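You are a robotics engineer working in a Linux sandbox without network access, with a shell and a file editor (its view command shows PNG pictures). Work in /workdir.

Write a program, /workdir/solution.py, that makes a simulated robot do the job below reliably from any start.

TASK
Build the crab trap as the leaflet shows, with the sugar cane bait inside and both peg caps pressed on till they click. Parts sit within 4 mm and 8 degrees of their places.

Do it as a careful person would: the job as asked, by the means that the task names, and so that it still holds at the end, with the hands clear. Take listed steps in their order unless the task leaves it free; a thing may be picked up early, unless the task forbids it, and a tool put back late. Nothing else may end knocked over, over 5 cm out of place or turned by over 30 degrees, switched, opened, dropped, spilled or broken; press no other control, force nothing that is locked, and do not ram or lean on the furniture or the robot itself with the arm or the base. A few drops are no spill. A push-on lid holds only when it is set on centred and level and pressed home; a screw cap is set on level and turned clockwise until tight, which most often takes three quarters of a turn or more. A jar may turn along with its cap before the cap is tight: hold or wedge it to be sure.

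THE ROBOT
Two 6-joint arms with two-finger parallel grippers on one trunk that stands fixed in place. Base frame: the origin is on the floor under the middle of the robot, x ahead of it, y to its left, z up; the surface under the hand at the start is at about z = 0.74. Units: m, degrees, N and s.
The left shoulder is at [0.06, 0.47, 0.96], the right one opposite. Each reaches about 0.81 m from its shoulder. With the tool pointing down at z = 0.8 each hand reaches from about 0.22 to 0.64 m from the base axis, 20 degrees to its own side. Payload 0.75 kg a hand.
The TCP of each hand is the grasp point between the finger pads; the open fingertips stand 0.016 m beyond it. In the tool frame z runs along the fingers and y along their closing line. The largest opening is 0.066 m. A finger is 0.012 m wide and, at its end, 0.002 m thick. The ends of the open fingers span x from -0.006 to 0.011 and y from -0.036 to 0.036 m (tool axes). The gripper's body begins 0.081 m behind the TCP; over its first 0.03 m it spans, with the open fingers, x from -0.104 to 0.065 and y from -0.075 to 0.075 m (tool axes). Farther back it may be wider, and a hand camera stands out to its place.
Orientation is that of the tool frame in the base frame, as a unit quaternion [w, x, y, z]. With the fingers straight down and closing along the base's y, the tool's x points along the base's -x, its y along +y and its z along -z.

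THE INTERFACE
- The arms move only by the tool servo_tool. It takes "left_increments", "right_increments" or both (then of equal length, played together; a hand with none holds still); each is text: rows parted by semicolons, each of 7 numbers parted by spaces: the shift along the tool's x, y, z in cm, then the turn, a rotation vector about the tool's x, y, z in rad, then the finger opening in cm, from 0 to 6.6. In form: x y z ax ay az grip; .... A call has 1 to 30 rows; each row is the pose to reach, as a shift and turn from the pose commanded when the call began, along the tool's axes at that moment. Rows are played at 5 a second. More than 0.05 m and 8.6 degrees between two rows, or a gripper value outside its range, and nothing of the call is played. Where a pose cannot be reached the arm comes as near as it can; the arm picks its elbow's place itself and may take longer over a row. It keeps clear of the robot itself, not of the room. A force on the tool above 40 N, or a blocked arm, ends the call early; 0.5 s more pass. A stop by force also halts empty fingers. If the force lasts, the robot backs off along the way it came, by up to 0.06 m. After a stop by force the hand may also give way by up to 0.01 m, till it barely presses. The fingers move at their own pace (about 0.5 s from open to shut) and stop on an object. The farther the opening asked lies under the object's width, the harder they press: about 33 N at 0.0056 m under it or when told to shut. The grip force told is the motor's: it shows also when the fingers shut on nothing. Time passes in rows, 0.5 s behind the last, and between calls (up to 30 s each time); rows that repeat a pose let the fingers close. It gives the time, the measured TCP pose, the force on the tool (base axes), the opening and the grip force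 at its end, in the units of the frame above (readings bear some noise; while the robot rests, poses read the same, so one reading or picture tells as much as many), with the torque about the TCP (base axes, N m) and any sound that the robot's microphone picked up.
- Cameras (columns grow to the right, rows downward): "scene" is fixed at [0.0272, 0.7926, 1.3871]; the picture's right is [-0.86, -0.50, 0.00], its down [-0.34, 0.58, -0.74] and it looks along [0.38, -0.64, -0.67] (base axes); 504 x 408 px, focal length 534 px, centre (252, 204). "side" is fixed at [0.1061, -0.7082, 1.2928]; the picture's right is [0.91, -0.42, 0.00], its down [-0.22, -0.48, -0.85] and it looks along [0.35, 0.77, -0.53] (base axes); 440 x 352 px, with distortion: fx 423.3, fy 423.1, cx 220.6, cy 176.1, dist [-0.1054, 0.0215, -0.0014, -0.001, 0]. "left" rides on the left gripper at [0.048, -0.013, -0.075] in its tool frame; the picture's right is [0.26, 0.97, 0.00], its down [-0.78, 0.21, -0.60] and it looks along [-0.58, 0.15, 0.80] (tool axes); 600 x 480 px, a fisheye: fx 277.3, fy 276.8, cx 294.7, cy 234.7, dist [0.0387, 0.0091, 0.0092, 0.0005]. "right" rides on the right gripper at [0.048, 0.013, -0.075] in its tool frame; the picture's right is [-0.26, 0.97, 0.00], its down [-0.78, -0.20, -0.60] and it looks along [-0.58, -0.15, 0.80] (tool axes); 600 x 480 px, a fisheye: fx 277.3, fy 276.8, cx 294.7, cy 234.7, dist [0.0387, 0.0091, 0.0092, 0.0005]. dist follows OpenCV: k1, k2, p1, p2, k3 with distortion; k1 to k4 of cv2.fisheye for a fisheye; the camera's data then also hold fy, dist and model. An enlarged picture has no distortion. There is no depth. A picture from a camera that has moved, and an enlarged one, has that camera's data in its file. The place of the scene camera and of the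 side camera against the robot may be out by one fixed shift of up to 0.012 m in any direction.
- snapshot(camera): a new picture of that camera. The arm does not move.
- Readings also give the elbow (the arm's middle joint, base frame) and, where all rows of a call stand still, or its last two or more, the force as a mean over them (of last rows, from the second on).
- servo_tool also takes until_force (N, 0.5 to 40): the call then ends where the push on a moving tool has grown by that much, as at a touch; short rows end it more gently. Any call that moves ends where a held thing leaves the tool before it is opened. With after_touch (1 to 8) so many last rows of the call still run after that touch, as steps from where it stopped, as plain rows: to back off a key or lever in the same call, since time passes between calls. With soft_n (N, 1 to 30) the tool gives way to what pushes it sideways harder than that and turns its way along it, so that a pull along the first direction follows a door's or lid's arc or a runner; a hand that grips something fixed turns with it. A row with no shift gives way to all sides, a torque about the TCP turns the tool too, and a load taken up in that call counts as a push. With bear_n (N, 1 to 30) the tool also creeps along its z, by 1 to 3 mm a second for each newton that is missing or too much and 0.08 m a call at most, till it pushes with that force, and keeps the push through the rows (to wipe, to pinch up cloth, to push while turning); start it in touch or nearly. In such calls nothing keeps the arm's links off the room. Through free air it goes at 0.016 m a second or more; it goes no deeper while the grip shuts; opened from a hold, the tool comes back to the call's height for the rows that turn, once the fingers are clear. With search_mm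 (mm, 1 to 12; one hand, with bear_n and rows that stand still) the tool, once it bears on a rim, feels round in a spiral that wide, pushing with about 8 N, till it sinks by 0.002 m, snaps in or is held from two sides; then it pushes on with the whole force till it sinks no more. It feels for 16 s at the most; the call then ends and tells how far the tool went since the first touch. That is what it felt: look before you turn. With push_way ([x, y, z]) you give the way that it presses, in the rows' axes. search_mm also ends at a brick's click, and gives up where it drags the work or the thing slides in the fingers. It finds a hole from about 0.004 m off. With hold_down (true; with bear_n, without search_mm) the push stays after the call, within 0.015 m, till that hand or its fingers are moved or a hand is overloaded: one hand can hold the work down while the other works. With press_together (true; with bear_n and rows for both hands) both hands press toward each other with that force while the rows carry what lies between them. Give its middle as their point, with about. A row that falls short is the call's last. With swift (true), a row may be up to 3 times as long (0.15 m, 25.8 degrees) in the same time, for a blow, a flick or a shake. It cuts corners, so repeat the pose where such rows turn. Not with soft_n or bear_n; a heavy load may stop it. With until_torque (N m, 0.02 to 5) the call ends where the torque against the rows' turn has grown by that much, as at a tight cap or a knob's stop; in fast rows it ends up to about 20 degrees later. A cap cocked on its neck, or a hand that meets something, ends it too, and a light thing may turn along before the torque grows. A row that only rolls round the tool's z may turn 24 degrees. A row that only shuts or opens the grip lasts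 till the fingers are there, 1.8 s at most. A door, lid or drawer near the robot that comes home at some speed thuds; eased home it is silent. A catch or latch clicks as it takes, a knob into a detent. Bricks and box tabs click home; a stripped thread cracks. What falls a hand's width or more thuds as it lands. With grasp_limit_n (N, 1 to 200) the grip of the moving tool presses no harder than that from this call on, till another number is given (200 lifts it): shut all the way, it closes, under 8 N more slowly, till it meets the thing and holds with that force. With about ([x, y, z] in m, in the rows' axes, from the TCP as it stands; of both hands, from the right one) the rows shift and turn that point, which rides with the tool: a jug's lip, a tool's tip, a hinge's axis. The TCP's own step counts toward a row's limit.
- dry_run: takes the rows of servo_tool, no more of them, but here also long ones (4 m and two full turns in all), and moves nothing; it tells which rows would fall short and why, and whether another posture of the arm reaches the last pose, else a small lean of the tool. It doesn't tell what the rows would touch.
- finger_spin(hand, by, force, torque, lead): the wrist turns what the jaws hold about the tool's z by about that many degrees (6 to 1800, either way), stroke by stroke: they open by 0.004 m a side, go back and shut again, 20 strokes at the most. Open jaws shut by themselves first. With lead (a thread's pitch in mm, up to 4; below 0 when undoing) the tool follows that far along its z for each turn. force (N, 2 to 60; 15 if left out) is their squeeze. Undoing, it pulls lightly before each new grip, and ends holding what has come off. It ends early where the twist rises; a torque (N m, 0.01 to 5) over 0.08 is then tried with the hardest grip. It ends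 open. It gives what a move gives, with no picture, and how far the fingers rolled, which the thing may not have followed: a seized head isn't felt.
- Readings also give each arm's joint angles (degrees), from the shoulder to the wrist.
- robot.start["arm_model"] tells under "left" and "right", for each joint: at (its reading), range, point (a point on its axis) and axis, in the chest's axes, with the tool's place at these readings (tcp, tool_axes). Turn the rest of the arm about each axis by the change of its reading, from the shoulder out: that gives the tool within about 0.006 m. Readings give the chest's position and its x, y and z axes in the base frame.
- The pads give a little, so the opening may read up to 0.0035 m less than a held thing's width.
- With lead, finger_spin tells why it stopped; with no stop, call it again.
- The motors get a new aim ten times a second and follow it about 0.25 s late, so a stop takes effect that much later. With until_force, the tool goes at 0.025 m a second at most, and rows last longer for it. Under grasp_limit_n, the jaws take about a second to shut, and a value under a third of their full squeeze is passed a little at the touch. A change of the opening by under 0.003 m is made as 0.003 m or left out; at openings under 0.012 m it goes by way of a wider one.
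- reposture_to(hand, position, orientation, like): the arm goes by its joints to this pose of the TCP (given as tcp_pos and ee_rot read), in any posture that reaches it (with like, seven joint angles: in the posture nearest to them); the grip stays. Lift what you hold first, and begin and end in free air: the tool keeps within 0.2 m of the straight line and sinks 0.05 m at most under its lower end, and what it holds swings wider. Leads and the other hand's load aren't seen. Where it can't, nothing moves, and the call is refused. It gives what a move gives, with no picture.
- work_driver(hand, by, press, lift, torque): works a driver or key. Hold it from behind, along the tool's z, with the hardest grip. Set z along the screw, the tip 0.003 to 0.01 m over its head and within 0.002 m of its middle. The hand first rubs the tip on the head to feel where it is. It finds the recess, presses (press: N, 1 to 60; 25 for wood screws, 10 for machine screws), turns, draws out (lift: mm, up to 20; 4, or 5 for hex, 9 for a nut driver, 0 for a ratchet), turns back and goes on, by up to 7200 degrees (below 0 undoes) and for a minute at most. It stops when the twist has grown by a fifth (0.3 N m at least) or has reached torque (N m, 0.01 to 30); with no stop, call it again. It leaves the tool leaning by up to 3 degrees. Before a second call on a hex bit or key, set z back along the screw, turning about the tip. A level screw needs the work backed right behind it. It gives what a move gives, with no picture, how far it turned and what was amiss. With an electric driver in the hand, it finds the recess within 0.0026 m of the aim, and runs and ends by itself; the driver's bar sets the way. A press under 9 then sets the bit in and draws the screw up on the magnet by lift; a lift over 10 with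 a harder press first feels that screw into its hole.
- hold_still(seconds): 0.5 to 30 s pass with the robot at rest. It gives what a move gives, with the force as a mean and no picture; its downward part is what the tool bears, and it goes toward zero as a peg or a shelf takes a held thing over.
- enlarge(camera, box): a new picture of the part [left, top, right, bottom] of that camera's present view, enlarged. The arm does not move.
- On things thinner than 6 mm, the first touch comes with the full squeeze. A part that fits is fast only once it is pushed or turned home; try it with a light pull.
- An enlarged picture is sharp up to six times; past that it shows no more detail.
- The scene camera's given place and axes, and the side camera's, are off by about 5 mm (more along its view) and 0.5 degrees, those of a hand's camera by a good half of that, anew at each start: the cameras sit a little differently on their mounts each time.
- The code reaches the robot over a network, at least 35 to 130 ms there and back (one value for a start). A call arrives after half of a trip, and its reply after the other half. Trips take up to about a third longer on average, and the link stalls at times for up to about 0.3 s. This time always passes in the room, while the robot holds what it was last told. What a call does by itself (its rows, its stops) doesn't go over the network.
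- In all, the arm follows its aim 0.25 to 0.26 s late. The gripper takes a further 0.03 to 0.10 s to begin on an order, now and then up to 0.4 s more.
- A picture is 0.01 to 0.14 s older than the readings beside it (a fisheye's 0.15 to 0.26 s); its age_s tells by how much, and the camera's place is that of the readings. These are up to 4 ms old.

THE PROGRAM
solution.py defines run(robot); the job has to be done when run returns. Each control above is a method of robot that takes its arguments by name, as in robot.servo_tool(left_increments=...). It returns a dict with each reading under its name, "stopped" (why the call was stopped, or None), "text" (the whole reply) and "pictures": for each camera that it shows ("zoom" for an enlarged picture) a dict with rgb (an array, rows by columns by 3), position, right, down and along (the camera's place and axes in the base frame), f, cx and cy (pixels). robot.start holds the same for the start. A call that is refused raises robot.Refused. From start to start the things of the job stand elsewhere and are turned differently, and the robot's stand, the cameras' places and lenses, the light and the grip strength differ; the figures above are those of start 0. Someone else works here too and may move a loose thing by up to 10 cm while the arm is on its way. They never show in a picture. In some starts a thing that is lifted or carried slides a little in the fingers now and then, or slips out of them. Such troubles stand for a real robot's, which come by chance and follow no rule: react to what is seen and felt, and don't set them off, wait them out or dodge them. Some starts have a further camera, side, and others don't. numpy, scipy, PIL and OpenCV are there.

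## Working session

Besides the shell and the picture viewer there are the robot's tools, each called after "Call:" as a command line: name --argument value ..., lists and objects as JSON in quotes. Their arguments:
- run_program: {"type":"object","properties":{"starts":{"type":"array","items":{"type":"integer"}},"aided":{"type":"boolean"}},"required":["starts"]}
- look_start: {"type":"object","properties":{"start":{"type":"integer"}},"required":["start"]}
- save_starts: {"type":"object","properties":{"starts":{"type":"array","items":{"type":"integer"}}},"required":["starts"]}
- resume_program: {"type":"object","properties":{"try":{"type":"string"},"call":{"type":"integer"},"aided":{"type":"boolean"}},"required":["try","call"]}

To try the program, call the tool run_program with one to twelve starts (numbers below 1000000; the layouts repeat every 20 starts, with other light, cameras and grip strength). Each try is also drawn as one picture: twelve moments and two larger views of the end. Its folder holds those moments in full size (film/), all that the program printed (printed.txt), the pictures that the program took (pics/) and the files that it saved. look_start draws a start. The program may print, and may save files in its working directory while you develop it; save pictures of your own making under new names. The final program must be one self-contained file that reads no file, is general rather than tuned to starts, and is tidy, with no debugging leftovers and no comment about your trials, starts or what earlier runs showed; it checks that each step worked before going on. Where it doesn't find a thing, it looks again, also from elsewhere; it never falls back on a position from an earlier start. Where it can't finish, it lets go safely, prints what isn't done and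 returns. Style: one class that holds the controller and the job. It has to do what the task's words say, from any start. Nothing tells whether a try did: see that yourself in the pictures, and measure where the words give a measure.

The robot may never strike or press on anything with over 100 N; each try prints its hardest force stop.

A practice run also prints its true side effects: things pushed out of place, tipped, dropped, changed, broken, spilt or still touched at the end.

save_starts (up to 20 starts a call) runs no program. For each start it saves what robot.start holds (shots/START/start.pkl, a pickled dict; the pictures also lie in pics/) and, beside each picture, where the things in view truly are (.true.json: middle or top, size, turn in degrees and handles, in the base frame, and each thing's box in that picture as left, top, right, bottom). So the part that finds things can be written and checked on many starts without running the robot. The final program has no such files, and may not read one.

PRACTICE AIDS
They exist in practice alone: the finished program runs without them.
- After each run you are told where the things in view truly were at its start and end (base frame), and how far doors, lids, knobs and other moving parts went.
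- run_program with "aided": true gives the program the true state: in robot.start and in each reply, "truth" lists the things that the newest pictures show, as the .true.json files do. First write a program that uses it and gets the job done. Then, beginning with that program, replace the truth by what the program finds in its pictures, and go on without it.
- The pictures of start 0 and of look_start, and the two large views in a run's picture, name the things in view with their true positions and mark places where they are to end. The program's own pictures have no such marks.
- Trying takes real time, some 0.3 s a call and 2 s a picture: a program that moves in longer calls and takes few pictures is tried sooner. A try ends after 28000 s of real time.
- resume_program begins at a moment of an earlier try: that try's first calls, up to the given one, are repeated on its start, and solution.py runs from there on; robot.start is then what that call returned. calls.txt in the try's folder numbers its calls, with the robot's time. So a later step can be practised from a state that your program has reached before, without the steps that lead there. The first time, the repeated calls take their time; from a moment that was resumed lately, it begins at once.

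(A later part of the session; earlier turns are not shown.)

```bash
cd /workdir; cat src/a_head.py src/b_geom.py
```

```text
"""Builds the crab trap with two arms, guided by the hand cameras.

Lengths are in mm and angles in degrees unless said otherwise. Poses are 4x4
matrices. Every thing has a measured shape whose edges are fitted to the
pictures; one Kalman filter holds the things' poses together with the errors of
the arms' joints and camera mounts.
"""
import itertools
from types import SimpleNamespace

import cv2
import numpy as np
from scipy.sparse import csr_matrix
from scipy.sparse.csgraph import dijkstra
from scipy.spatial.transform import Rotation

HANDS = ("left", "right")
TABLE = 740.0
DOWN = np.diag([-1.0, 1.0, -1.0, 1.0])


def shift(x=0.0, y=0.0, z=0.0):
    """Pure translation."""
    pose = np.eye(4)
    pose[:3, 3] = x, y, z
    return pose


def turn(axis, angle):
    """Rotation about the x, y or z axis; an array of angles gives an array of poses."""
    angle = np.radians(angle)
    i, j = {"x": (1, 2), "y": (2, 0), "z": (0, 1)}[axis]
    pose = np.tile(np.eye(4), np.shape(angle) + (1, 1))
    pose[..., i, i] = pose[..., j, j] = np.cos(angle)
    pose[..., j, i] = np.sin(angle)
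    pose[..., i, j] = -np.sin(angle)
    return pose


def inverse(pose):
    return np.linalg.inv(pose)


def apply(pose, points):
    """Points carried by a pose, or by each of an array of poses."""
    points = np.asarray(points, float)
    if points.ndim == 1:
        return pose[..., :3, :3] @ points + pose[..., :3, 3]
    return points @ np.swapaxes(pose[..., :3, :3], -1, -2) + pose[..., None, :3, 3]


def twisted(pose, twist):
    """The pose shifted by twist[:3] and turned about its origin by twist[3:] (rad)."""
    result = pose.copy()
    result[:3, :3] = Rotation.from_rotvec(twist[3:]).as_matrix() @ pose[:3, :3]
    result[:3, 3] += twist[:3]
    return result


def difference(goal, pose):
    """The twist that takes pose to goal."""
    rotation = Rotation.from_matrix(goal[:3, :3] @ pose[:3, :3].T)
    return np.r_[goal[:3, 3] - pose[:3, 3], rotation.as_rotvec()]


def heading(pose):
    return np.degrees(np.arctan2(pose[1, 0], pose[0, 0]))


def level(pose, height):
    """The pose stood upright at this height."""
    return shift(*pose[:2, 3], height) @ turn("z", heading(pose))


def lies(pose):
    return pose[..., 2, 2] < 0.5


def length(vectors):
    return np.linalg.norm(vectors, axis=-1)


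def unit(vectors):
    return vectors / (length(vectors)[..., None] + 1e-12)


def both_sides(boxes):
    """The boxes and their mirror images in y."""
    return [box for x0, x1, y0, y1, z0, z1 in boxes
            for box in ((x0, x1, y0, y1, z0, z1), (x0, x1, -y1, -y0, z0, z1))]


def holed_bar(x0, x1, half_width, z0, z1, holes):
    """Boxes of a bar along x with square holes, each given as (x, half its width)."""
    boxes = []
    for x, half in holes:
        boxes.append((x0, x - half, -half_width, half_width, z0, z1))
        boxes += both_sides([(x - half, x + half, half, half_width, z0, z1)])
        x0 = x + half
    return boxes + [(x0, x1, -half_width, half_width, z0, z1)]


def grooved_posts(end, top):
    """Boxes of the frame's two posts at its +x or -x end."""
    plan = ((107.7, 124.4, 42.6, 59.2), (100.5, 107.7, 51.9, 59.2),
            (117.1, 124.4, 35.4, 42.6), (100.5, 107.7, 35.4, 42.6))
    return both_sides([(*sorted((end * x0, end * x1)), y0, y1, 15, top)
                       for x0, x1, y0, y1 in plan])


# Shapes stand on z = 0. Boxes are (x0, x1, y0, y1, z0, z1), turned pieces are
# (x, y, profile of (radius, z)) and the rims of round holes (x, y, radius, z).
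PEGS = ((-112.4, 47.2), (-112.4, -47.2))
SHAPES = {
    "frame": dict(
        paint="dark wood",
        boxes=[(-125, 125, -60, 60, 0, 15)] + grooved_posts(1, 132) + grooved_posts(-1, 91.2),
        turned=[(x, y, ((4, 91.2), (4, 112.8), (3.2, 114))) for x, y in PEGS]
        + [(-64, 0, ((2.3, 15), (2.3, 35)))]),
    "bait": dict(paint="cane", turned=[(0, 0, ((12, 0), (12, 40)))]),
    "board": dict(paint="wood", bevel=1.2, boxes=[(-106.5, 106.5, -4, 4, 0, 75)]),
    "grille": dict(
        paint="pale wood", bevel=0.6,
        boxes=[(-30.7, 30.7, -4, 4, 0, 12.5), (-30.7, 30.7, -4, 4, 62.5, 75),
               (-41.5, -30.7, -4, 4, 0, 75), (30.7, 41.5, -4, 4, 0, 75)]),
    "roof": dict(
        paint="wood", trim="pale wood",
        boxes=[(-111.5, 111.5, -60, 60, 0, 9.6)]
        + holed_bar(-76.5, 98.6, 14, 9.6, 26, ((-48.5, 6.4), (13.5, 5.9))),
        holes=[(-99, y, 4.7, 9.6) for _, y in PEGS]),
    "cap": dict(
        paint="dark wood", turned=[(0, 0, ((10.4, 0), (10.4, 16.5), (7.5, 18.8), (0.5, 20)))]),
    "door": dict(
        paint="red", bevel=0.6,
        boxes=[(-41.5, 41.5, -4, 4, 0, 126), (-41.5, -7.3, -4, 4, 126, 140),
               (7.3, 41.5, -4, 4, 126, 140)]),
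    "rest": dict(
        paint="blue",
        boxes=[(-5.4, 5.4, -5.4, 5.4, 0, 20), (-8.8, 8.8, -14, 14, 20, 45.3)]
        + both_sides([(-8.8, 8.8, 7.1, 14, 45.3, 63)])),
    "lever": dict(
        paint="green", bevel=0.3,
        boxes=[(-84, 104.5, -6, 6, 0, 12), (-47.3, -41.9, -11, 11, 0, 12),
               (-20.1, -14.7, -11, 11, 0, 12)],
        turned=[(-93, 0, ((11.4, 0), (11.4, 12)))],
        holes=[(-93, 0, 6.2, 12)]),
    "stick": dict(
        paint="white",
        turned=[(0, 0, ((4.6, 0), (4.6, 100))), (0, 0, ((11.1, 100), (11.1, 115.5), (8, 119)))]),
    "tray": dict(
        paint="pale wood",
        boxes=[(-168, 82, -22, 78, 0, 8), (22, 32, 41, 73, 8, 18), (-108, -98, 41, 73, 8, 18)]
        + holed_bar(-68, 17, 14, 8, 32, ((-51.4, 6.2), (0, 5.3)))),
    "rack": dict(
        paint="pale wood", bevel=0.7,
        boxes=[(-115, 115, -85, 85, 0, 8), (-100, 100, 4.6, 14.7, 8, 25.5),
               (-100, 100, -14.7, -4.6, 8, 25.5)]
        + both_sides([(-100, 100, 47.3, 57.4, 8, 25.5), (-100, 100, 66.6, 76.7, 8, 25.5)])),
}
SHAPES["stocked rack"] = dict(
    paint="pale wood", trim="wood", bevel=1.0,
    boxes=SHAPES["rack"]["boxes"][:1] + [(-106.5, 106.5, y - 4, y + 4, 8, 83) for y in (-62, 0)])
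ROUND = ("bait", "cap", "stick")
SMALL = ("bait", "cap", "rest")
PLATES = ("board", "grille", "door")
STANDS = ("tray", "rack")
RACK_SLOTS = (-62, 0, 62)
# The turns about its own upright that leave a part looking the same.
ALIKE = {**dict.fromkeys(SHAPES, (0,)), **dict.fromkeys(PLATES + ("rest",), (0, 180)),
         **dict.fromkeys(ROUND, range(0, 360, 15))}

# The leaflet's steps, and each part's seats in the frame.
STEPS = ("bait", "board", "board", "grille", "roof", "cap", "cap", "door", "rest", "lever", "stick")
KIT = ("tray", "frame", "roof", "rack", "board", "board", "door", "grille", "lever", "stick",
       "rest", "bait", "cap", "cap")
SEATS = {
    "bait": [shift(-64, 0, 15)],
    "board": [shift(0, y, 15) for _, y in PEGS],
    "grille": [shift(-112.4, 0, 15) @ turn("z", 90)],
    "roof": [shift(-13.4, 0, 91.2)],
    "cap": [shift(x, y, 100.8) for x, y in PEGS],
    "door": [shift(112.4, 0, 15) @ turn("z", 90)],
    "rest": [shift(0, 0, 97.2)],
    "lever": [shift(31, 0, 142.5)],
    "stick": [shift(-62, 0, 55)],
}


def new_gate(rim, sways, x=0.0, pivot=None, host=None):
    """A narrow place on a part's way in, in the frame or in a host that is fitted to it.

    The part meets it with its point at x, at the height rim above the seat. It is felt for by
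    these sways, which turn the part about its point at pivot where that is already held.
    """
    return SimpleNamespace(rim=rim, sways=sways, x=x, pivot=pivot, host=host)


def zigzag(across, along):
    """Sways to and fro across a slot, which spread out along it."""
    spread = np.repeat((0, 0, 0.5, -0.5, 1, -1, 0.7, -0.7), 2)
    return np.outer((-1) ** np.arange(16), across) + np.outer(spread, along)


def star(radius):
    """Sways that pass near the middle from all sides."""
    angle = np.radians(np.arange(18) * 160)
    return np.c_[np.cos(angle), np.sin(angle)] * np.linspace(0.4, 1, 18)[:, None] * radius


GATES = {
    "bait": [new_gate(22, star(4))],
    "board": [new_gate(117, zigzag((0, 3), (0, 0)), 106.5),
              new_gate(76.2, zigzag((0, 3), (0, 0)), -106.5, pivot=106.5)],
    "grille": [new_gate(99, zigzag((0, 1), (0, 1))), new_gate(76.2, zigzag((3, 0), (0, 1.5)))],
    "roof": [new_gate(22.8, star(4.5), -99)],
    "cap": [new_gate(13.2, star(4))],
    "door": [new_gate(117, zigzag((3, 0), (0, 2)))],
    "rest": [new_gate(20, star(4), host="roof")],
    "lever": [new_gate(17.7, zigzag((0, 1), (1.5, 0)), -31, host="rest")],
    "stick": [new_gate(99.5, star(0), host="lever"), new_gate(62.2, star(1.5), host="roof")],
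}
# The gates on a part's way back to where it stood: into the rack, the tray's hole or onto a top.
OPEN_GATE = new_gate(5, ())
HOME_GATES = {"stick": new_gate(24, star(2)),
              **dict.fromkeys(PLATES, new_gate(17.5, zigzag((0, 3), (0, 0))))}
# Shifts along the frame on the way in, as (heights, shifts): they keep a part's end off the posts.
DETOURS = {"board": ((60, 70, 99, 108), (0, 1.5, 1.5, -2.5)), "roof": ((32, 40), (0, -4))}

# How a part is gripped: its width between the pads and the places (x, y, z) of the grip.
GRIPS = {
    "frame": (24, [(x, y, z) for x, z in ((112.4, 116), (-112.4, 75)) for _, y in PEGS]),
    "bait": (24, [(0, 0, 30)]),
    "board": (8, [(x, 0, 58) for x in (-62, -45, -25, 0, 25, 45, 62)]),
    "grille": (8, [(x, 0, 65) for x in (-30, -15, 0, 15, 30)]),
    "roof": (28, [(0, 0, 20.5)]),
    "cap": (21, [(0, 0, 12.5)]),
    "door": (8, [(x, 0, z) for x in (-25, 0, 25) for z in (114, 100)]),
    "rest": (28, [(0, 0, 46)]),
    "lever": (12, [(x, 0, z) for x in (8, 25) for z in (11, 12.5)]),
    "stick": (22, [(0, 0, 108)]),
}
# Where there is no other way, the hand may lean over a pad to take a part.
LEANS = {**dict.fromkeys(("grille", "door"), range(-24, 25, 8)),
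         **dict.fromkeys(("rest", "lever"), range(-12, 13, 4))}
PAD = np.array([3.0, 0.0, 8.0])
CAMERA = np.array([48.0, 0.0, -75.0])

# The hand as balls (x, y, z, radius) in tool axes; a finger's y counts from its pad.
FINGER_BALLS = np.array([
    (0.5, 2, 13, 3), (6, 2, 13, 3), (-2, 5, 2, 5), (7, 5, 2, 5), (-4, 9, -12, 8), (7, 9, -12, 8),
    (-9, 13, -30, 10), (9, 13, -30, 10), (-17, 16, -50, 11), (0, 16, -50, 11), (17, 16, -50, 11),
    (-12, 16, -68, 10), (10, 16, -68, 10)])
BODY_BALLS = np.array(
    [(x, y, -88, 16) for x in (-18, 10) for y in (-62, -31, 0, 31, 62)]
    + [(x, y, z, r) for x, z, r in ((55, -84, 13), (-94, -116, 20), (-72, -124, 20))
       for y in (-11, 11)]
    + [(35, 0, -90, 12), (-8, 0, -125, 36), (-5, 0, -165, 34), (0, 0, -200, 36)])

# What to keep off, in the tray's axes: the leaflets on their stands at the back of the bench,
# each a slab from (y, z) to (y, z) between two x, and the neighbours' work at both ends.
LEAFLETS = (((243, 0), (435, 265), -190, 230), ((245, 265), (437, 0), 234, 660),
            ((260, 0), (295, 195), 277, 610), ((245, 265), (437, 0), -620, -194),
            ((260, 0), (295, 195), -570, -230))
NEIGHBOURS = ((-700, -240, -12, 205, 0, 36), (-700, -310, -35, 250, 0, 70),
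              (760, 1200, -100, 400, 0, 250), (234, 660, 243, 440, 0, 4))
OVERHANG = 25
BENCH = (-350, 690, -105 - OVERHANG, 243)
MAP_CELL = 2.0
SPOT_SPINS = range(0, 360, 30)
# Looks at the bench, as (x, y, distance, tilt) in the tray's axes. Until the tray is seen they
# are aimed at the bench in front of the left arm.
LOOKOUTS = ((-30, 60, 440, 15), (230, 60, 440, 15), (490, 130, 400, 15), (-150, 0, 380, 0),
            (100, 0, 380, 0), (350, 0, 380, 0), (-130, 150, 340, 10), (120, 150, 340, 10),
            (350, 150, 340, 10), (560, 60, 360, 10), (280, 100, 400, 35), (0, 60, 400, 35))
FIRST_GLANCE = shift(320, 280, TABLE) @ turn("z", -90)
PLATFORM = SimpleNamespace(boxes=np.array([(-300, 172, -900, 900, 0, 833)]), cylinders=())
TABLE_BOX = (172, 2000, -2000, 2000, 0, TABLE)

JOINT_RANGE = np.array([(-175, 175), (-104, 70), (2, 178), (-175, 175), (-105, 126), (-175, 175)])
SHOULDERS = {"left": np.array([60.0, 470.0, 960.0]), "right": np.array([60.0, -470.0, 960.0])}
JOINT_STIFFNESS = np.array([300, 300, 300, 60, 60, 60])  # N m / rad
UPPER_ARM, FOREARM, WRIST_TO_TCP = (60.0, 0.0, 300.0), 300.0, 199.7


def joint_frames(hand, q):
    """Frames of the six joints and of the tool for joint angles q[..., 6]."""
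    q = np.moveaxis(np.asarray(q, float), -1, 0)
    links = (shift(*SHOULDERS[hand]), shift(), shift(*UPPER_ARM), shift(z=FOREARM), shift(), shift())
    frames = [np.eye(4)]
    for link, axis, angle in zip(links, "zyyzyz", q):
        frames.append(frames[-1] @ link @ turn(axis, angle))
    return frames[1:] + [frames[-1] @ shift(z=WRIST_TO_TCP)]


def tool_pose(hand, q):
    return joint_frames(hand, q)[-1]


def jacobian(hand, q, point):
    """How a point on the tool shifts and turns with each joint."""
    frames = np.array(joint_frames(hand, q))
    axes = frames[range(6), :3, (2, 1, 1, 2, 1, 2)]
    return np.c_[np.cross(axes, point - frames[:6, :3, 3]), axes].T


def joint_angles(hand, pose):
    """Elbow-up joint angles for tool poses, NaN where there are none."""
    x, y, z = np.moveaxis(apply(pose, (0, 0, -WRIST_TO_TCP)) - SHOULDERS[hand], -1, 0)
    upper, crank = np.hypot(UPPER_ARM[0], UPPER_ARM[2]), np.arctan2(UPPER_ARM[0], UPPER_ARM[2])
    cosine = (x * x + y * y + z * z - upper ** 2 - FOREARM ** 2) / (2 * upper * FOREARM)
    bend = np.arccos(np.where(abs(cosine) < 1, cosine, np.nan))
    lean = np.arctan2(np.hypot(x, y), z) - np.arctan2(FOREARM * np.sin(bend),
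                                                      upper + FOREARM * np.cos(bend))
    waist, shoulder, elbow = np.degrees([np.arctan2(y, x), lean - crank, bend + crank])
    wrist = np.swapaxes(turn("z", waist) @ turn("y", shoulder + elbow), -1, -2) @ pose
    roll, pitch, spin = np.degrees([np.arctan2(wrist[..., 1, 2], wrist[..., 0, 2]),
                                    np.arccos(np.clip(wrist[..., 2, 2], -1, 1)),
                                    np.arctan2(wrist[..., 2, 1], -wrist[..., 2, 0])])
    return np.stack([waist, shoulder, elbow, roll, pitch, spin], -1)


def reachable(q):
    """Whether joint angles keep clear of the limits, a straight elbow and a straight wrist."""
    inside = ((q > JOINT_RANGE[:, 0] + 8) & (q < JOINT_RANGE[:, 1] - 8)).all(-1)
    return inside & (q[..., 2] > 27) & (q[..., 4] > 15) & (abs(q[..., 3]) < 80)

# The fingers as the hand camera sees them (y counts from the pad): straight edges, by which
# the camera's mount is calibrated, and convex pieces that cover them.
FINGER_EDGES = np.array([
    (7.96, 0, 16.12, -0.75, -0.09, 15.99), (-1.02, -0.13, 16.09, -10.51, 2.55, -10.26),
    (-10.52, 2.55, -10.25, -24.44, 6.42, -49.26), (2.66, 1.72, -1.22, -16.55, 6.97, -54.53),
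    (2.34, 1.63, -0.57, 10.39, 5.97, -41.93), (8.7, -0.28, 17.17, 18.01, 5.34, -32.85),
    (8.47, 1.71, 17.06, 18.6, 22.9, -32.65), (-17.45, 6.97, -55.74, 10.96, 7.47, -55.62)])
FINGER_PIECES = (
    [(8.5, 0, 16.5), (-1.2, 0, 16.5), (8.5, 2, 16.5), (-1, 2, 16), (18.5, 5.5, -35),
     (19, 24, -33), (-27, 6.5, -55), (-20, 24, -55)],
    [(x, y, z) for x, z in ((18, -35), (24, -41), (26.5, -45), (27.3, -49), (26, -54), (20, -59),
                            (-26, -58)) for y in (6.5, 26)],
    [(x, y, z) for x in (-20, 20) for y in (7.5, 26.5) for z in (-55, -76)])

# Colours as (lowest hue, highest hue, lowest saturation, highest saturation, lowest value).
PAINTS = {
    "dark wood": (6, 32, 0.33, 1.1, 0.05), "wood": (12, 34, 0.3, 1.1, 0.1),
    "pale wood": (29, 56, 0.19, 1.1, 0.12), "red": (-12, 18, 0.26, 1.1, 0.15),
    "cane": (46, 82, 0.22, 1.1, 0.12), "green": (90, 165, 0.27, 1.1, 0.08),
    "blue": (185, 235, 0.32, 1.1, 0.08), "white": (-180, 360, -1, 0.17, 0.4),
}


def corners(box):
    return np.array(list(itertools.product(*np.reshape(box, (3, 2)))), float)


def box_edges(box, step):
    """Points along a box's twelve edges, and the axis that each runs along."""
    points, axes = [], []
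    for axis in range(3):
        spans = [box[2 * i:2 * i + 2] for i in range(3)]
        low, high = spans[axis]
        count = max(1, round((high - low) / step))
        spans[axis] = low + (high - low) * (np.arange(count) + 0.5) / count
        points += itertools.product(*spans)
        axes += [axis] * (4 * count)
    return np.array(points, float), np.array(axes)


def circle(x, y, radius, z, count):
    """Points on a level circle, and its directions there."""
    angle = np.arange(count) * 2 * np.pi / count
    cos, sin = np.cos(angle), np.sin(angle)
    return np.c_[x + radius * cos, y + radius * sin, np.full(count, z)], np.c_[-sin, cos, 0 * cos]


def build_shape(paint, trim=None, boxes=(), turned=(), holes=(), bevel=0.0):
    """Samples a shape's edges, its turned faces and points just inside and outside it.

    An edge sample is a point, the edge's direction and the normals of the two faces there.
    The paint is that of the first piece, the trim that of the others where it differs.
    """
    boxes = np.array(boxes, float).reshape(-1, 6)
    edges, inner, faces, cylinders = [], [], [], []
    for box in boxes:
        points, axes = box_edges(box, 2.0)
        along, u, v = (np.eye(3)[(axes + i) % 3] for i in range(3))
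        quarters = np.array([(1, 1), (1, -1), (-1, -1), (-1, 1)])
        around = np.stack([points + 0.2 * (a * u + b * v) + 0.013 * along
                           for a, b in quarters])[:, :, None]
        solid = ((around > boxes[:, 0::2]) & (around < boxes[:, 1::2])).all(-1).any(-1)
        out = -quarters[solid.argmax(0)] * (solid.sum(0) == 1)[:, None]
        edges.append(np.c_[points, along, out[:, :1] * u, out[:, 1:] * v][solid.sum(0) % 2 == 1])
        inner.append(box_edges(box + np.tile([2, -2], 3), 8.0)[0])
    for x, y, profile in turned:
        normals = [(0, -1), *unit(np.diff(profile, axis=0))[:, ::-1] * (1, -1), (0, 1)]
        for (r, z), below, above in zip(profile, normals, normals[1:]):
            ring, along = circle(x, y, r, z, max(1, round(np.pi * r)))
            outward = np.cross(along, (0, 0, 1))
            edges.append(np.hstack([ring, along] + [outward * radial + (0, 0, upward)
                                                    for radial, upward in (below, above)]))
        for (r0, z0), (r1, z1) in zip(profile, profile[1:]):
            cylinders.append((x, y, min(r0, r1), z0, z1))
            slope = np.array([r1 - r0, z1 - z0])
            count = max(1, round(length(slope) / 2))
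            for r, z in (r0, z0) + np.outer((np.arange(count) + 0.5) / count, slope):
                faces.append((x, y, r, z, *unit(slope)))
                inner.append(circle(x, y, max(r - 2, 0), z, 5)[0])
    edges += [np.pad(np.hstack(circle(*hole, round(np.pi * hole[2]))), ((0, 0), (0, 6)))
              for hole in holes]
    edges = np.vstack(edges)
    edges = edges[np.unique(np.round(edges[:, :3] + 0.21 * edges[:, 3:6]), axis=0, return_index=True)[1]]
    coats = [list(PAINTS).index(trim if trim and i else paint) for i in range(len(inner))]
    inner = np.vstack([np.c_[points, np.full(len(points), coat)]
                       for points, coat in zip(inner, coats)])
    order = np.random.default_rng(0).permutation
    inner = order(inner)[:70]
    bounds = np.array(list(boxes) + [(x - r, x + r, y - r, y + r, z0, z1)
                                     for x, y, r, z0, z1 in cylinders])
    low, high = bounds[:, 0::2].min(0), bounds[:, 1::2].max(0)
    balls = np.vstack([box_edges(box, 30.0)[0] for box in bounds] + list(map(corners, bounds)))
    return SimpleNamespace(
        bevel=bevel, boxes=boxes, cylinders=cylinders, faces=np.array(faces).reshape(-1, 6),
        edges=order(edges), inner=inner[:, :3], coats=inner[:, 3].astype(int), paint=coats[0],
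        outer=order(box_edges(np.c_[low - 5, high + 5].ravel(), 10.0)[0])[:32],
        bounds=bounds, middle=(low + high) / 2, size=high - low,
        lying=shift(z=high[0]) @ turn("y", 90) @ shift(z=-high[2] / 2),
        reversed=shift(z=high[2]) @ turn("x", 180),
        balls=np.pad(balls, ((0, 0), (0, 1))))


def contour(shape, eye):
    """Points and directions along which the turned faces pass out of sight of the eye."""
    x, y, radius, z, run, rise = shape.faces.T
    dx, dy = eye[0] - x, eye[1] - y
    cosine = (radius + run / rise * (eye[2] - z)) / (np.hypot(dx, dy) + 1e-9)
    found = []
    for side in (1, -1):
        angle = np.arctan2(dy, dx) + side * np.arccos(np.clip(cosine, -1, 1))
        cos, sin = np.cos(angle), np.sin(angle)
        found.append(np.c_[x + radius * cos, y + radius * sin, z,
                           run * cos, run * sin, rise][abs(cosine) < 1])
    return np.pad(np.vstack(found), ((0, 0), (0, 6)))


def silhouette(shape, eye):
    """Samples of the edges at which the shape passes out of sight of the eye."""
    edges = np.vstack([shape.edges, contour(shape, eye)])
    sight = eye - edges[:, :3]
    return edges[(sight * edges[:, 6:9]).sum(1) * (sight * edges[:, 9:]).sum(1) <= 0]


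def rounded(edges, bevel, eye):
    """Where the eye sees edge samples, given that the edges are rounded off."""
    points, along, first, second = np.split(edges, 4, axis=1)
    corner, grazing = first + second, unit(np.cross(along, eye - points))
    return points + bevel * (grazing * np.sign((grazing * corner).sum(1))[:, None] - corner)


def hidden(shape, points, eye):
    """Which of the points the shape hides from the eye; all in the shape's axes."""
    skin = 0.15
    ray = eye - points
    ray[abs(ray) < 1e-9] = 1e-9
    first = (shape.boxes[:, 0::2] + skin - points[:, None]) / ray[:, None]
    second = (shape.boxes[:, 1::2] - skin - points[:, None]) / ray[:, None]
    enter, leave = np.minimum(first, second).max(2), np.maximum(first, second).min(2)
    result = ((leave > np.maximum(enter, 0)) & (enter < 1)).any(1)
    square = (ray[:, :2] ** 2).sum(1)
    for x, y, radius, z0, z1 in shape.cylinders:
        offset = points[:, :2] - (x, y)
        middle = -(offset * ray[:, :2]).sum(1) / square
        half = np.sqrt(np.maximum(
            middle ** 2 - ((offset ** 2).sum(1) - (radius - skin) ** 2) / square, 0))
        ends = (np.array([[z0 + skin], [z1 - skin]]) - points[:, 2]) / ray[:, 2]
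        enter = np.maximum(middle - half, ends.min(0))
        result |= (np.minimum(middle + half, ends.max(0)) > np.maximum(enter, 0)) & (enter < 1)
    return result


def clearance(poses, balls, obstacles):
    """For each pose, the smallest gap between its balls and obstacles, each (pose, boxes)."""
    centres = apply(poses, balls[:, :3])
    gaps = np.full(len(poses), 60.0)
    for pose, boxes in obstacles:
        local = apply(inverse(pose), centres)
        outside = np.maximum(boxes[:, 0::2].min(0) - local, local - boxes[:, 1::2].max(0))
        rows, columns = np.nonzero(outside.max(-1) - balls[:, 3] < gaps[:, None])
        near = local[rows, columns, None]
        beyond = np.maximum(boxes[:, 0::2] - near, near - boxes[:, 1::2])
        distance = length(np.maximum(beyond, 0)) + np.minimum(beyond.max(-1), 0)
        np.minimum.at(gaps, rows, distance.min(-1) - balls[columns, 3])
    return gaps


def hand_balls(opening):
    finger = FINGER_BALLS + (0, opening / 2, 0, 0)
    return np.vstack([finger, finger * (1, -1, 1, 1), BODY_BALLS])


def between(first, last, count):
    """Evenly spaced poses from first to last, both included."""
    twist = difference(last, first)
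    return np.array([twisted(first, share * twist) for share in np.linspace(0, 1, count)])


def project(view, points):
    """Pixels of points given in the fisheye camera's axes."""
    radius = np.hypot(points[..., 0], points[..., 1]) + 1e-9
    angle = np.arctan2(radius, points[..., 2])
    bent = angle * np.polyval(view.lens, angle * angle)
    return points[..., :2] * (bent / radius)[..., None] * view.focal + view.centre


def pixel_values(image, pixels, *layers):
    """Nearest pixels of an image whose border holds the value for what lies outside."""
    columns = np.clip(pixels[..., 0] + 0.5, 0, image.shape[1] - 1).astype(int)
    rows = np.clip(pixels[..., 1] + 0.5, 0, image.shape[0] - 1).astype(int)
    return image[(rows, columns, *layers)]


def edge_offsets(view, pixels, normals, width):
    """How far along their normals the picture's edges lie from the pixels, with weights."""
    reach = np.ceil(2.5 * width) + 1.5
    steps = np.arange(-reach, reach + 0.1, 0.5)
    across = pixels[:, None] + steps[:, None] * normals[:, None]
    along = normals[:, None, ::-1] * (1, -1)
    profile = np.mean([cv2.remap(view.image, (across + k * along).astype(np.float32), None,
                                 cv2.INTER_LINEAR, borderMode=cv2.BORDER_REPLICATE)
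                       for k in range(-2, 3)], axis=0)
    slope = length(profile[:, 4:] - profile[:, :-4])
    before, here, after = slope[:, :-2], slope[:, 1:-1], slope[:, 2:]
    peak = (here >= before) & (here > after)
    place = steps[3:-3] + peak * 0.25 * (before - after) / np.minimum(before - 2 * here + after, -1e-6)
    faint = 7 + 0.1 * profile[:, 3:-3].mean(2)
    support = peak * here ** 2 / (here ** 2 + faint ** 2) * np.exp(-0.5 * (place / width) ** 2)
    total = support.sum(1)
    return (support * place).sum(1) / (total + 1e-9), total / (total + 0.2)


def edge_map(view, blur):
    """Edge strength above its surroundings, blurred, for each of eight directions."""
    if not view.edges:
        gx, gy = (cv2.Sobel(view.image, cv2.CV_32F, *order) / 4 for order in ((1, 0), (0, 1)))
        xx, xy, yy = (gx * gx).sum(2), (gx * gy).sum(2), (gy * gy).sum(2)
        faint = 10 + 0.12 * view.image.mean(2)
        layers = []
        for angle in np.arange(8) * np.pi / 8:
            cos, sin = float(np.cos(angle)), float(np.sin(angle))
            square = np.maximum(cos * cos * xx + 2 * cos * sin * xy + sin * sin * yy, 0)
            layers.append((square / (xx + yy + 1e-3)) ** 4 * square / (square + faint ** 2))
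        view.edges[0] = np.dstack(layers) * view.clear[..., None]
    if blur not in view.edges:
        near = cv2.GaussianBlur(view.edges[0], (0, 0), blur)
        view.edges[blur] = (near - cv2.blur(near, (round(8 * blur) + 9,) * 2)) * view.clear[..., None]
    return view.edges[blur]


def paint_map(view):
    """How well each pixel has each of the colours, from 0 to 1."""
    hue, saturation, value = cv2.split(cv2.cvtColor(view.image / 255, cv2.COLOR_RGB2HSV))
    hue, saturation = np.where(hue > 300, hue - 360, hue), saturation * value / (value + 0.16)
    margins = np.dstack([
        np.minimum.reduce([(hue - low) / 6, (high - hue) / 6, (saturation - pale) / 0.1,
                           (rich - saturation) / 0.1, (value / dark - 1) * 2])
        for low, high, pale, rich, dark in PAINTS.values()])
    return np.where(view.clear[..., None], np.clip(margins + 0.5, 0, 1), 0.3)
```

```bash
cd /workdir; cat src/c_vision.py
```

```text
class Trouble(Exception):
    """Something did not go as it should; lost is a thing that has to be sought for that."""

    def __init__(self, message, lost=None):
        super().__init__(message)
        self.lost = lost


class Node(SimpleNamespace):
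    """A pose in the tree of what is known; it equals only itself."""

    __eq__, __ne__, __hash__ = object.__eq__, object.__ne__, object.__hash__


class CrabTrapBuilder:
    """Sees the parts, moves the arms and builds the trap."""

    # Uncertainties, as three shifts and three turns.
    JOINT_DOUBT = (0.6, 0.8, 0.8, 1.8, 1.8, 3.0)
    SAG_DOUBT = (0.7, 0.7, 0.7, 0.15, 0.15, 0.15)
    MOUNT_DOUBT = (3.0, 3.0, 3.5, 0.3, 0.3, 0.3)
    SHAPE_DOUBT = (0.12, 0.12, 0.12, 0.06, 0.06, 0.06)
    TRAP_DOUBT = (0.8, 0.8, 0.8, 0.3, 0.3, 0.4)

    def __init__(self, robot):
        self.robot = robot
        self.random = np.random.default_rng(0)
        self.shapes = {kind: build_shape(**shape) for kind, shape in SHAPES.items()}
        self.covariance = np.zeros((0, 0))
        self.nodes, self.things, self.sounds, self.slid = [], [], [], False
        self.hints, self.inspected = {}, []
        self.arms = [self.new_arm(hand) for hand in HANDS]
        self.read(robot.start)

    # ---- What is known: a tree of poses with one covariance ----

    def new_node(self, parent, pose, **fields):
        first = len(self.covariance)
        self.covariance = np.pad(self.covariance, (0, 6))
        node = Node(slot=slice(first, first + 6), parent=parent, pose=pose, **fields)
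        self.nodes.append(node)
        return node

    def new_arm(self, hand):
        start = self.robot.start
        read, picture = self.read_pose(start, hand), start["pictures"][hand]
        camera = shift(*picture["position"] * 1000)
        camera[:3, :3] = Rotation.from_matrix(
            np.c_[picture["right"], picture["down"], picture["along"]]).as_matrix()
        arm = self.new_node(None, read, hand=hand, offsets=np.zeros(6), command=read,
                            anchored=False, q=joint_angles(hand, read), opening=66.0, held=None,
                            span=0.0, slide=np.zeros(6), cast=np.ones(3, np.float32))
        arm.tool = self.new_node(arm, shift())
        arm.camera = self.new_node(arm.tool, inverse(read) @ camera)
        self.covariance[arm.slot, arm.slot] = np.diag(np.radians(self.JOINT_DOUBT) ** 2)
        self.doubt(arm.tool, self.SAG_DOUBT)
        self.doubt(arm.camera, self.MOUNT_DOUBT)
        return arm

    def new_thing(self, kind, pose):
        thing = self.new_node(None, pose, kind=kind, shape=self.shapes[kind], fitted=False,
                              relays=0)
        self.things.append(thing)
        return thing

    def all(self, kind):
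        return [thing for thing in self.things if thing.kind == kind]

    def group(self, thing):
        """A thing and the parts that ride on it."""
        return [thing] + [part for part in self.things if part.parent is thing]

    def trap(self):
        return [part for frame in self.all("frame") for part in self.group(frame)]

    @staticmethod
    def read_pose(reply, hand):
        pose = shift(*np.array(reply[hand + "_tcp_pos"]) * 1000)
        pose[:3, :3] = Rotation.from_quat(np.roll(reply[hand + "_ee_rot"], -1)).as_matrix()
        return pose

    def read(self, reply):
        """Takes in a reply's readings. An arm's sag is forgotten as its posture changes."""
        self.reply = reply
        self.sounds.append(str(reply.get("heard", "")))
        for arm in self.arms:
            q = joint_angles(arm.hand, self.read_pose(reply, arm.hand))
            if np.isnan(q).any():
                side = -1 if arm.hand == "left" else 1
                q = np.delete(reply[arm.hand + "_joint angles"], 2) * (side, 1, 1, side, 1, side)
            keep = np.exp(-length(q - arm.q) / 60)
            self.doubt(arm.tool, np.sqrt(1 - keep ** 2) * np.array(self.SAG_DOUBT), keep)
            arm.tool.pose = twisted(shift(), keep * difference(arm.tool.pose, shift()))
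            arm.q, arm.pose = q, tool_pose(arm.hand, q + arm.offsets)
            arm.width = reply[arm.hand + "_width"] * 1000

    def where(self, node):
        return shift() if node is None else self.where(node.parent) @ node.pose

    @staticmethod
    def spread(sigma, lever=(0, 0, 0)):
        """Covariance of a twist whose turns are about a point at -lever from its origin."""
        root = np.diag(np.r_[sigma[:3], np.radians(sigma[3:])])
        root[:3, 3:] = np.cross(root[3:, 3:], lever).T
        return root @ root.T

    def doubt(self, node, sigma, keep=1.0, pivot=None):
        """Makes a pose less certain, in its parent's axes; keep scales what was known."""
        self.covariance[node.slot] *= keep
        self.covariance[:, node.slot] *= keep
        lever = np.zeros(3) if pivot is None else node.pose[:3, 3] - pivot
        self.covariance[node.slot, node.slot] += self.spread(sigma, lever)

    def attach(self, thing, parent, pose, sigma, pivot=None):
        thing.parent, thing.pose = parent, pose
        self.doubt(thing, sigma, 0.0, pivot)

    def sensitivity(self, node, point):
        """How a point that rides on a node shifts and turns with each unknown."""
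        result = np.zeros((6, len(self.covariance)))
        while node is not None:
            if hasattr(node, "offsets"):
                result[:, node.slot] = jacobian(node.hand, node.q + node.offsets, point)
            else:
                axes = self.where(node.parent)[:3, :3].T
                result[:, node.slot] = np.block([
                    [axes, 0 * axes], [np.cross(axes, point - self.where(node)[:3, 3]), axes]]).T
            node = node.parent
        return result

    def learn(self, link, fit):
        """Kalman update by a fit; link tells how the fitted pose depends on the unknowns."""
        gain = self.covariance @ link.T
        change = gain @ fit.pull
        self.covariance -= gain @ fit.weight @ gain.T
        self.covariance = (self.covariance + self.covariance.T) / 2
        for node in self.nodes:
            if hasattr(node, "offsets"):
                node.offsets += np.degrees(change[node.slot])
                node.pose = tool_pose(node.hand, node.q + node.offsets)
            else:
                node.pose = twisted(node.pose, change[node.slot])

    # ---- Seeing ----

    def view(self, arm, picture=None):
        """A picture of the hand's camera, evenly exposed, with the fingers masked."""
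        picture = picture or self.robot.snapshot(camera=arm.hand)["pictures"][arm.hand]
        view = SimpleNamespace(
            arm=arm, edges={}, lens=np.r_[picture["dist"][::-1], 1],
            focal=np.array([picture["f"], picture["fy"]]),
            centre=np.array([picture["cx"], picture["cy"]]) - 0.5)
        image = cv2.GaussianBlur(picture["rgb"].astype(np.float32), (0, 0), 0.7) / arm.cast
        view.clear = self.clear_pixels(view, image.shape[:2])
        view.image = image * float(np.clip(95 / np.median(image[view.clear]), 0.8, 2.0))
        view.paints = paint_map(view)
        return view

    def clear_pixels(self, view, size):
        """The pixels that show the room, not the fingers or the lens's dark rim."""
        rows, columns = np.indices(size)
        mask = (np.hypot(columns - view.centre[0], rows - view.centre[1]) > 315) | (rows > 440)
        mask = np.pad(mask[1:-1, 1:-1], 1, constant_values=True).astype(np.uint8)
        for piece, side in itertools.product(FINGER_PIECES, (1, -1)):
            points = apply(inverse(view.arm.camera.pose),
                           np.add(piece, (0, view.arm.width / 2, 0)) * (1, side, 1))
            ahead = points[points[:, 2] >= 1]
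            cuts = [ahead + (point - ahead) * (ahead[:, 2:] - 1) / (ahead[:, 2:] - point[2])
                    for point in points[points[:, 2] < 1]]
            points = np.vstack([ahead] + cuts)
            order = cv2.convexHull(np.float32(points[:, :2] / points[:, 2:]), returnPoints=False)
            hull = unit(points[order.ravel()])
            rim = np.linspace(hull, np.roll(hull, -1, 0), 8, axis=1).reshape(-1, 3)
            cv2.fillPoly(mask, [np.round(project(view, rim)).astype(np.int32)], 1)
        return cv2.dilate(mask, np.ones((7, 7), np.uint8)) == 0

    def pixels(self, view, points):
        return project(view, apply(inverse(self.where(view.arm.camera)), points))

    def in_sight(self, view, thing, points, moved):
        """Indices of a thing's points that nothing else hides; moved holds poses on trial."""
        camera = self.where(view.arm.camera)
        seen = np.flatnonzero(pixel_values(view.clear, self.pixels(view, points))
                              & ~hidden(PLATFORM, points, camera[:3, 3]))
        for other in self.things:
            if other is not thing and len(seen):
                back = inverse(moved[other] if other in moved else self.where(other))
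                local, eye = apply(back, points[seen]), apply(back, camera[:3, 3])
                aside = length(np.cross(unit(local - eye), other.shape.middle - eye))
                if aside.min() < length(other.shape.size) / 2:
                    seen = seen[~hidden(other.shape, local, eye)]
        return seen

    def outline(self, view, group, pose):
        """Visible edge points, about three pixels apart, and their directions.

        The group is a thing at this pose followed by the parts that ride on it.
        """
        if group[0].kind == "fingers":
            return apply(pose, group[0].edges[:, :3]), group[0].edges[:, 3:] @ pose[:3, :3].T
        moved = {group[0]: pose, **{part: pose @ part.pose for part in group[1:]}}
        found = []
        for part, place in moved.items():
            eye = apply(inverse(place), self.where(view.arm.camera)[:3, 3])
            edges = silhouette(part.shape, eye)
            sight = edges[:, :3] - eye
            across = length(np.cross(unit(sight), edges[:, 3:6]))
            spacing = 2 * view.focal[0] * across / length(sight)
            edges = edges[np.arange(len(edges)) * 0.618034 % 1 < spacing / 3]
            edges = edges[~hidden(part.shape, edges[:, :3], eye)]
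            points = apply(place, rounded(edges, part.shape.bevel, eye))
            seen = self.in_sight(view, part, points, moved)
            found.append(np.c_[points, edges[:, 3:6] @ place[:3, :3].T][seen])
        return np.split(np.vstack(found), 2, axis=1)

    def painted_points(self, view, group, pose):
        """Points of a thing at which its colours should show, and these colours."""
        if group[0].kind == "fingers":
            return np.zeros((0, 3)), np.zeros(0, int)
        inner = apply(pose, group[0].shape.inner)
        seen = self.in_sight(view, group[0], inner, {part: pose @ part.pose for part in group[1:]})
        return inner[seen], group[0].shape.coats[seen]

    def linearise(self, view, points, directions, origin):
        """Pixels and normals of edge points, and how a twist moves them along the normals."""
        back = inverse(self.where(view.arm.camera))
        local = apply(back, points)
        pixels = project(view, local)
        slopes = np.stack([project(view, local + 0.01 * axis) - pixels
                           for axis in back[:3, :3].T], axis=1) / 0.01
        normals = unit(np.einsum("nij,ni->nj", slopes, directions))[:, ::-1] * (-1, 1)
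        push = np.einsum("nij,nj->ni", slopes, normals)
        return pixels, normals, np.c_[push, np.cross(points - origin, push)]

    def search(self, view, group, pose, prior):
        """The pose within the prior whose edges and colour best match the picture."""
        points, directions = self.outline(view, group, pose)
        if len(points) < 10:
            return pose
        some = self.random.permutation(len(points))[:110]
        points, origin = points[some], pose[:3, 3]
        _, normals, slopes = self.linearise(view, points, directions[some], origin)
        values, vectors = np.linalg.eigh(prior)
        root = vectors * np.sqrt(np.maximum(values, 0))
        motion = (slopes @ root).T @ (slopes @ root) / len(points)
        reach = np.sqrt(np.trace(motion))
        if reach < 1.3:
            return pose
        bins = np.round(np.arctan2(normals[:, 1], normals[:, 0]) / np.pi * 8).astype(int) % 8
        inner, coats = (values[:40] for values in self.painted_points(view, group, pose))
        points = np.vstack([points, inner])
        back = inverse(self.where(view.arm.camera))
        blurs = [blur for blur in (5.0, 2.5) if reach > 1.6 * blur] + [1.2, 1.2]
        samples = 1.3 * self.random.standard_normal((int(min(2000, 200 * reach)), 6))
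        for blur in blurs:
            twists = samples @ root.T
            turns = back[:3, :3] @ Rotation.from_rotvec(twists[:, 3:]).as_matrix()
            local = ((points - origin) @ np.swapaxes(turns, 1, 2)
                     + apply(back, origin + twists[:, :3])[:, None])
            pixels = project(view, local.astype(np.float32))
            score = pixel_values(edge_map(view, blur), pixels[:, :len(bins)], bins).mean(1)
            score = score * np.sqrt(blur)
            if len(inner):
                score += 0.25 * pixel_values(view.paints, pixels[:, len(bins):], coats).mean(1)
            best = samples[np.argsort(0.002 * (samples ** 2).sum(1) - score)[:25]]
            jitter = np.linalg.cholesky(inverse(2 * np.eye(6) + 3 * motion / blur ** 2))
            samples = np.vstack([best, np.repeat(best, 20, 0)
                                 + self.random.standard_normal((500, 6)) @ jitter.T])
        return twisted(pose, root @ best[0])

    def fit(self, view, group, start, prior, guess=None):
        """Fits a group's edges to the picture; None where too little of it is in sight."""
        prior = prior + self.spread(self.TRAP_DOUBT if len(group) > 1 else self.SHAPE_DOUBT)
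        pose = self.search(view, group, start, prior) if guess is None else guess
        for widths in ((2.0, 1.4), (1.0, 0.8, 0.8)):
            points, directions = self.outline(view, group, pose)
            if len(points) < 10:
                return None
            points, directions = apply(inverse(pose), points), directions @ pose[:3, :3]
            for width in widths:
                pixels, normals, slopes = self.linearise(
                    view, apply(pose, points), directions @ pose[:3, :3].T, pose[:3, 3])
                offsets, support = edge_offsets(view, pixels, normals, width)
                weighted = slopes.T * support * 0.5 / width ** 2
                information = weighted @ slopes
                blend = inverse(np.eye(6) + information @ prior)
                pull = blend @ weighted @ (offsets + slopes @ difference(pose, start))
                pose = twisted(start, prior @ pull)
        inner, coats = self.painted_points(view, group, pose)
        colours = pixel_values(view.paints, self.pixels(view, inner), coats)
        return SimpleNamespace(
            pose=pose, pull=pull, weight=blend @ information, surprise=pull @ prior @ pull,
            count=len(points), edges=support.mean(), shown=len(inner),
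            colour=colours.mean() if len(inner) > 3 else 1.0)

    def link(self, view, thing):
        """How the thing's pose against the camera depends on the unknowns."""
        origin = self.where(thing)[:3, 3]
        return self.sensitivity(thing, origin) - self.sensitivity(view.arm.camera, origin)

    def slack(self, thing):
        """Covariance of a shift that a thing may have made unnoticed."""
        if thing.fitted:
            return self.spread((1, 1, 1.5, 1, 2.5, 1))
        if thing.parent:
            return self.spread((5, 0.1, 8, 0.3, 7, 0.3), thing.pose[:3, 3] - PAD)
        return self.spread((6, 6, 0, 0, 0, 4))

    def track(self, view, group, thorough=False):
        """Refines a group's pose by a picture: True, False where it isn't there, None if unseen."""
        thing = group[0]
        link, pose = self.link(view, thing), self.where(thing)
        prior = link @ self.covariance @ link.T
        fit = self.fit(view, group, pose, prior)
        self.note("fit", view, group, fit)
        if fit is None:
            return None
        if thorough and (fit.edges < 0.68 or fit.surprise > 15):
            own = link[:, thing.slot]
            wider = self.fit(view, group, pose, prior + own @ self.slack(thing) @ own.T)
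            self.note("wider", view, group, wider)
            needed = max(0.55, fit.edges + self.convincing(fit) * (0.02 + 0.9 / np.sqrt(fit.count)))
            if wider and self.convincing(wider) and wider.edges > needed:
                self.covariance[thing.slot, thing.slot] += self.slack(thing)
                fit = wider
        if self.convincing(fit):
            self.learn(link, fit)
            return True
        return False if fit.count > 20 or fit.shown > 0.7 * len(thing.shape.inner) else None

    @staticmethod
    def convincing(fit):
        return fit.edges > 0.5 and fit.colour > 0.1 and fit.surprise < 40

    def calibrate_mount(self, view):
        """Finds the camera's place on the hand and its colour cast by the grey fingers."""
        arm = view.arm
        first, last = FINGER_EDGES[:, :3], FINGER_EDGES[:, 3:]
        points = np.linspace(first, last, 16)[1:-1].reshape(-1, 3) + (0, arm.width / 2, 0)
        edges = np.c_[points, np.tile(unit(last - first), (14, 1))]
        fingers = SimpleNamespace(kind="fingers", edges=np.vstack([edges, edges * (1, -1, 1, 1, -1, 1)]))
        bare = SimpleNamespace(**{**vars(view), "edges": {}, "clear": np.ones_like(view.clear)})
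        tool = self.where(arm.tool)
        link = self.sensitivity(arm.tool, tool[:3, 3]) - self.sensitivity(arm.camera, tool[:3, 3])
        fit = self.fit(bare, [fingers], tool, link @ self.covariance @ link.T)
        self.note("fit", view, [fingers], fit)
        if self.convincing(fit):
            self.learn(link, fit)
        grey = view.image[5:400, 90:-90][~self.clear_pixels(view, view.clear.shape)[5:400, 90:-90]]
        grey = grey[grey.sum(1) < np.percentile(grey.sum(1), 60)] + 1
        arm.cast = np.clip(np.median(grey / grey[:, 1:2], axis=0), 0.7, 1.4) ** 0.6

    def note(self, *what):
        pass
```

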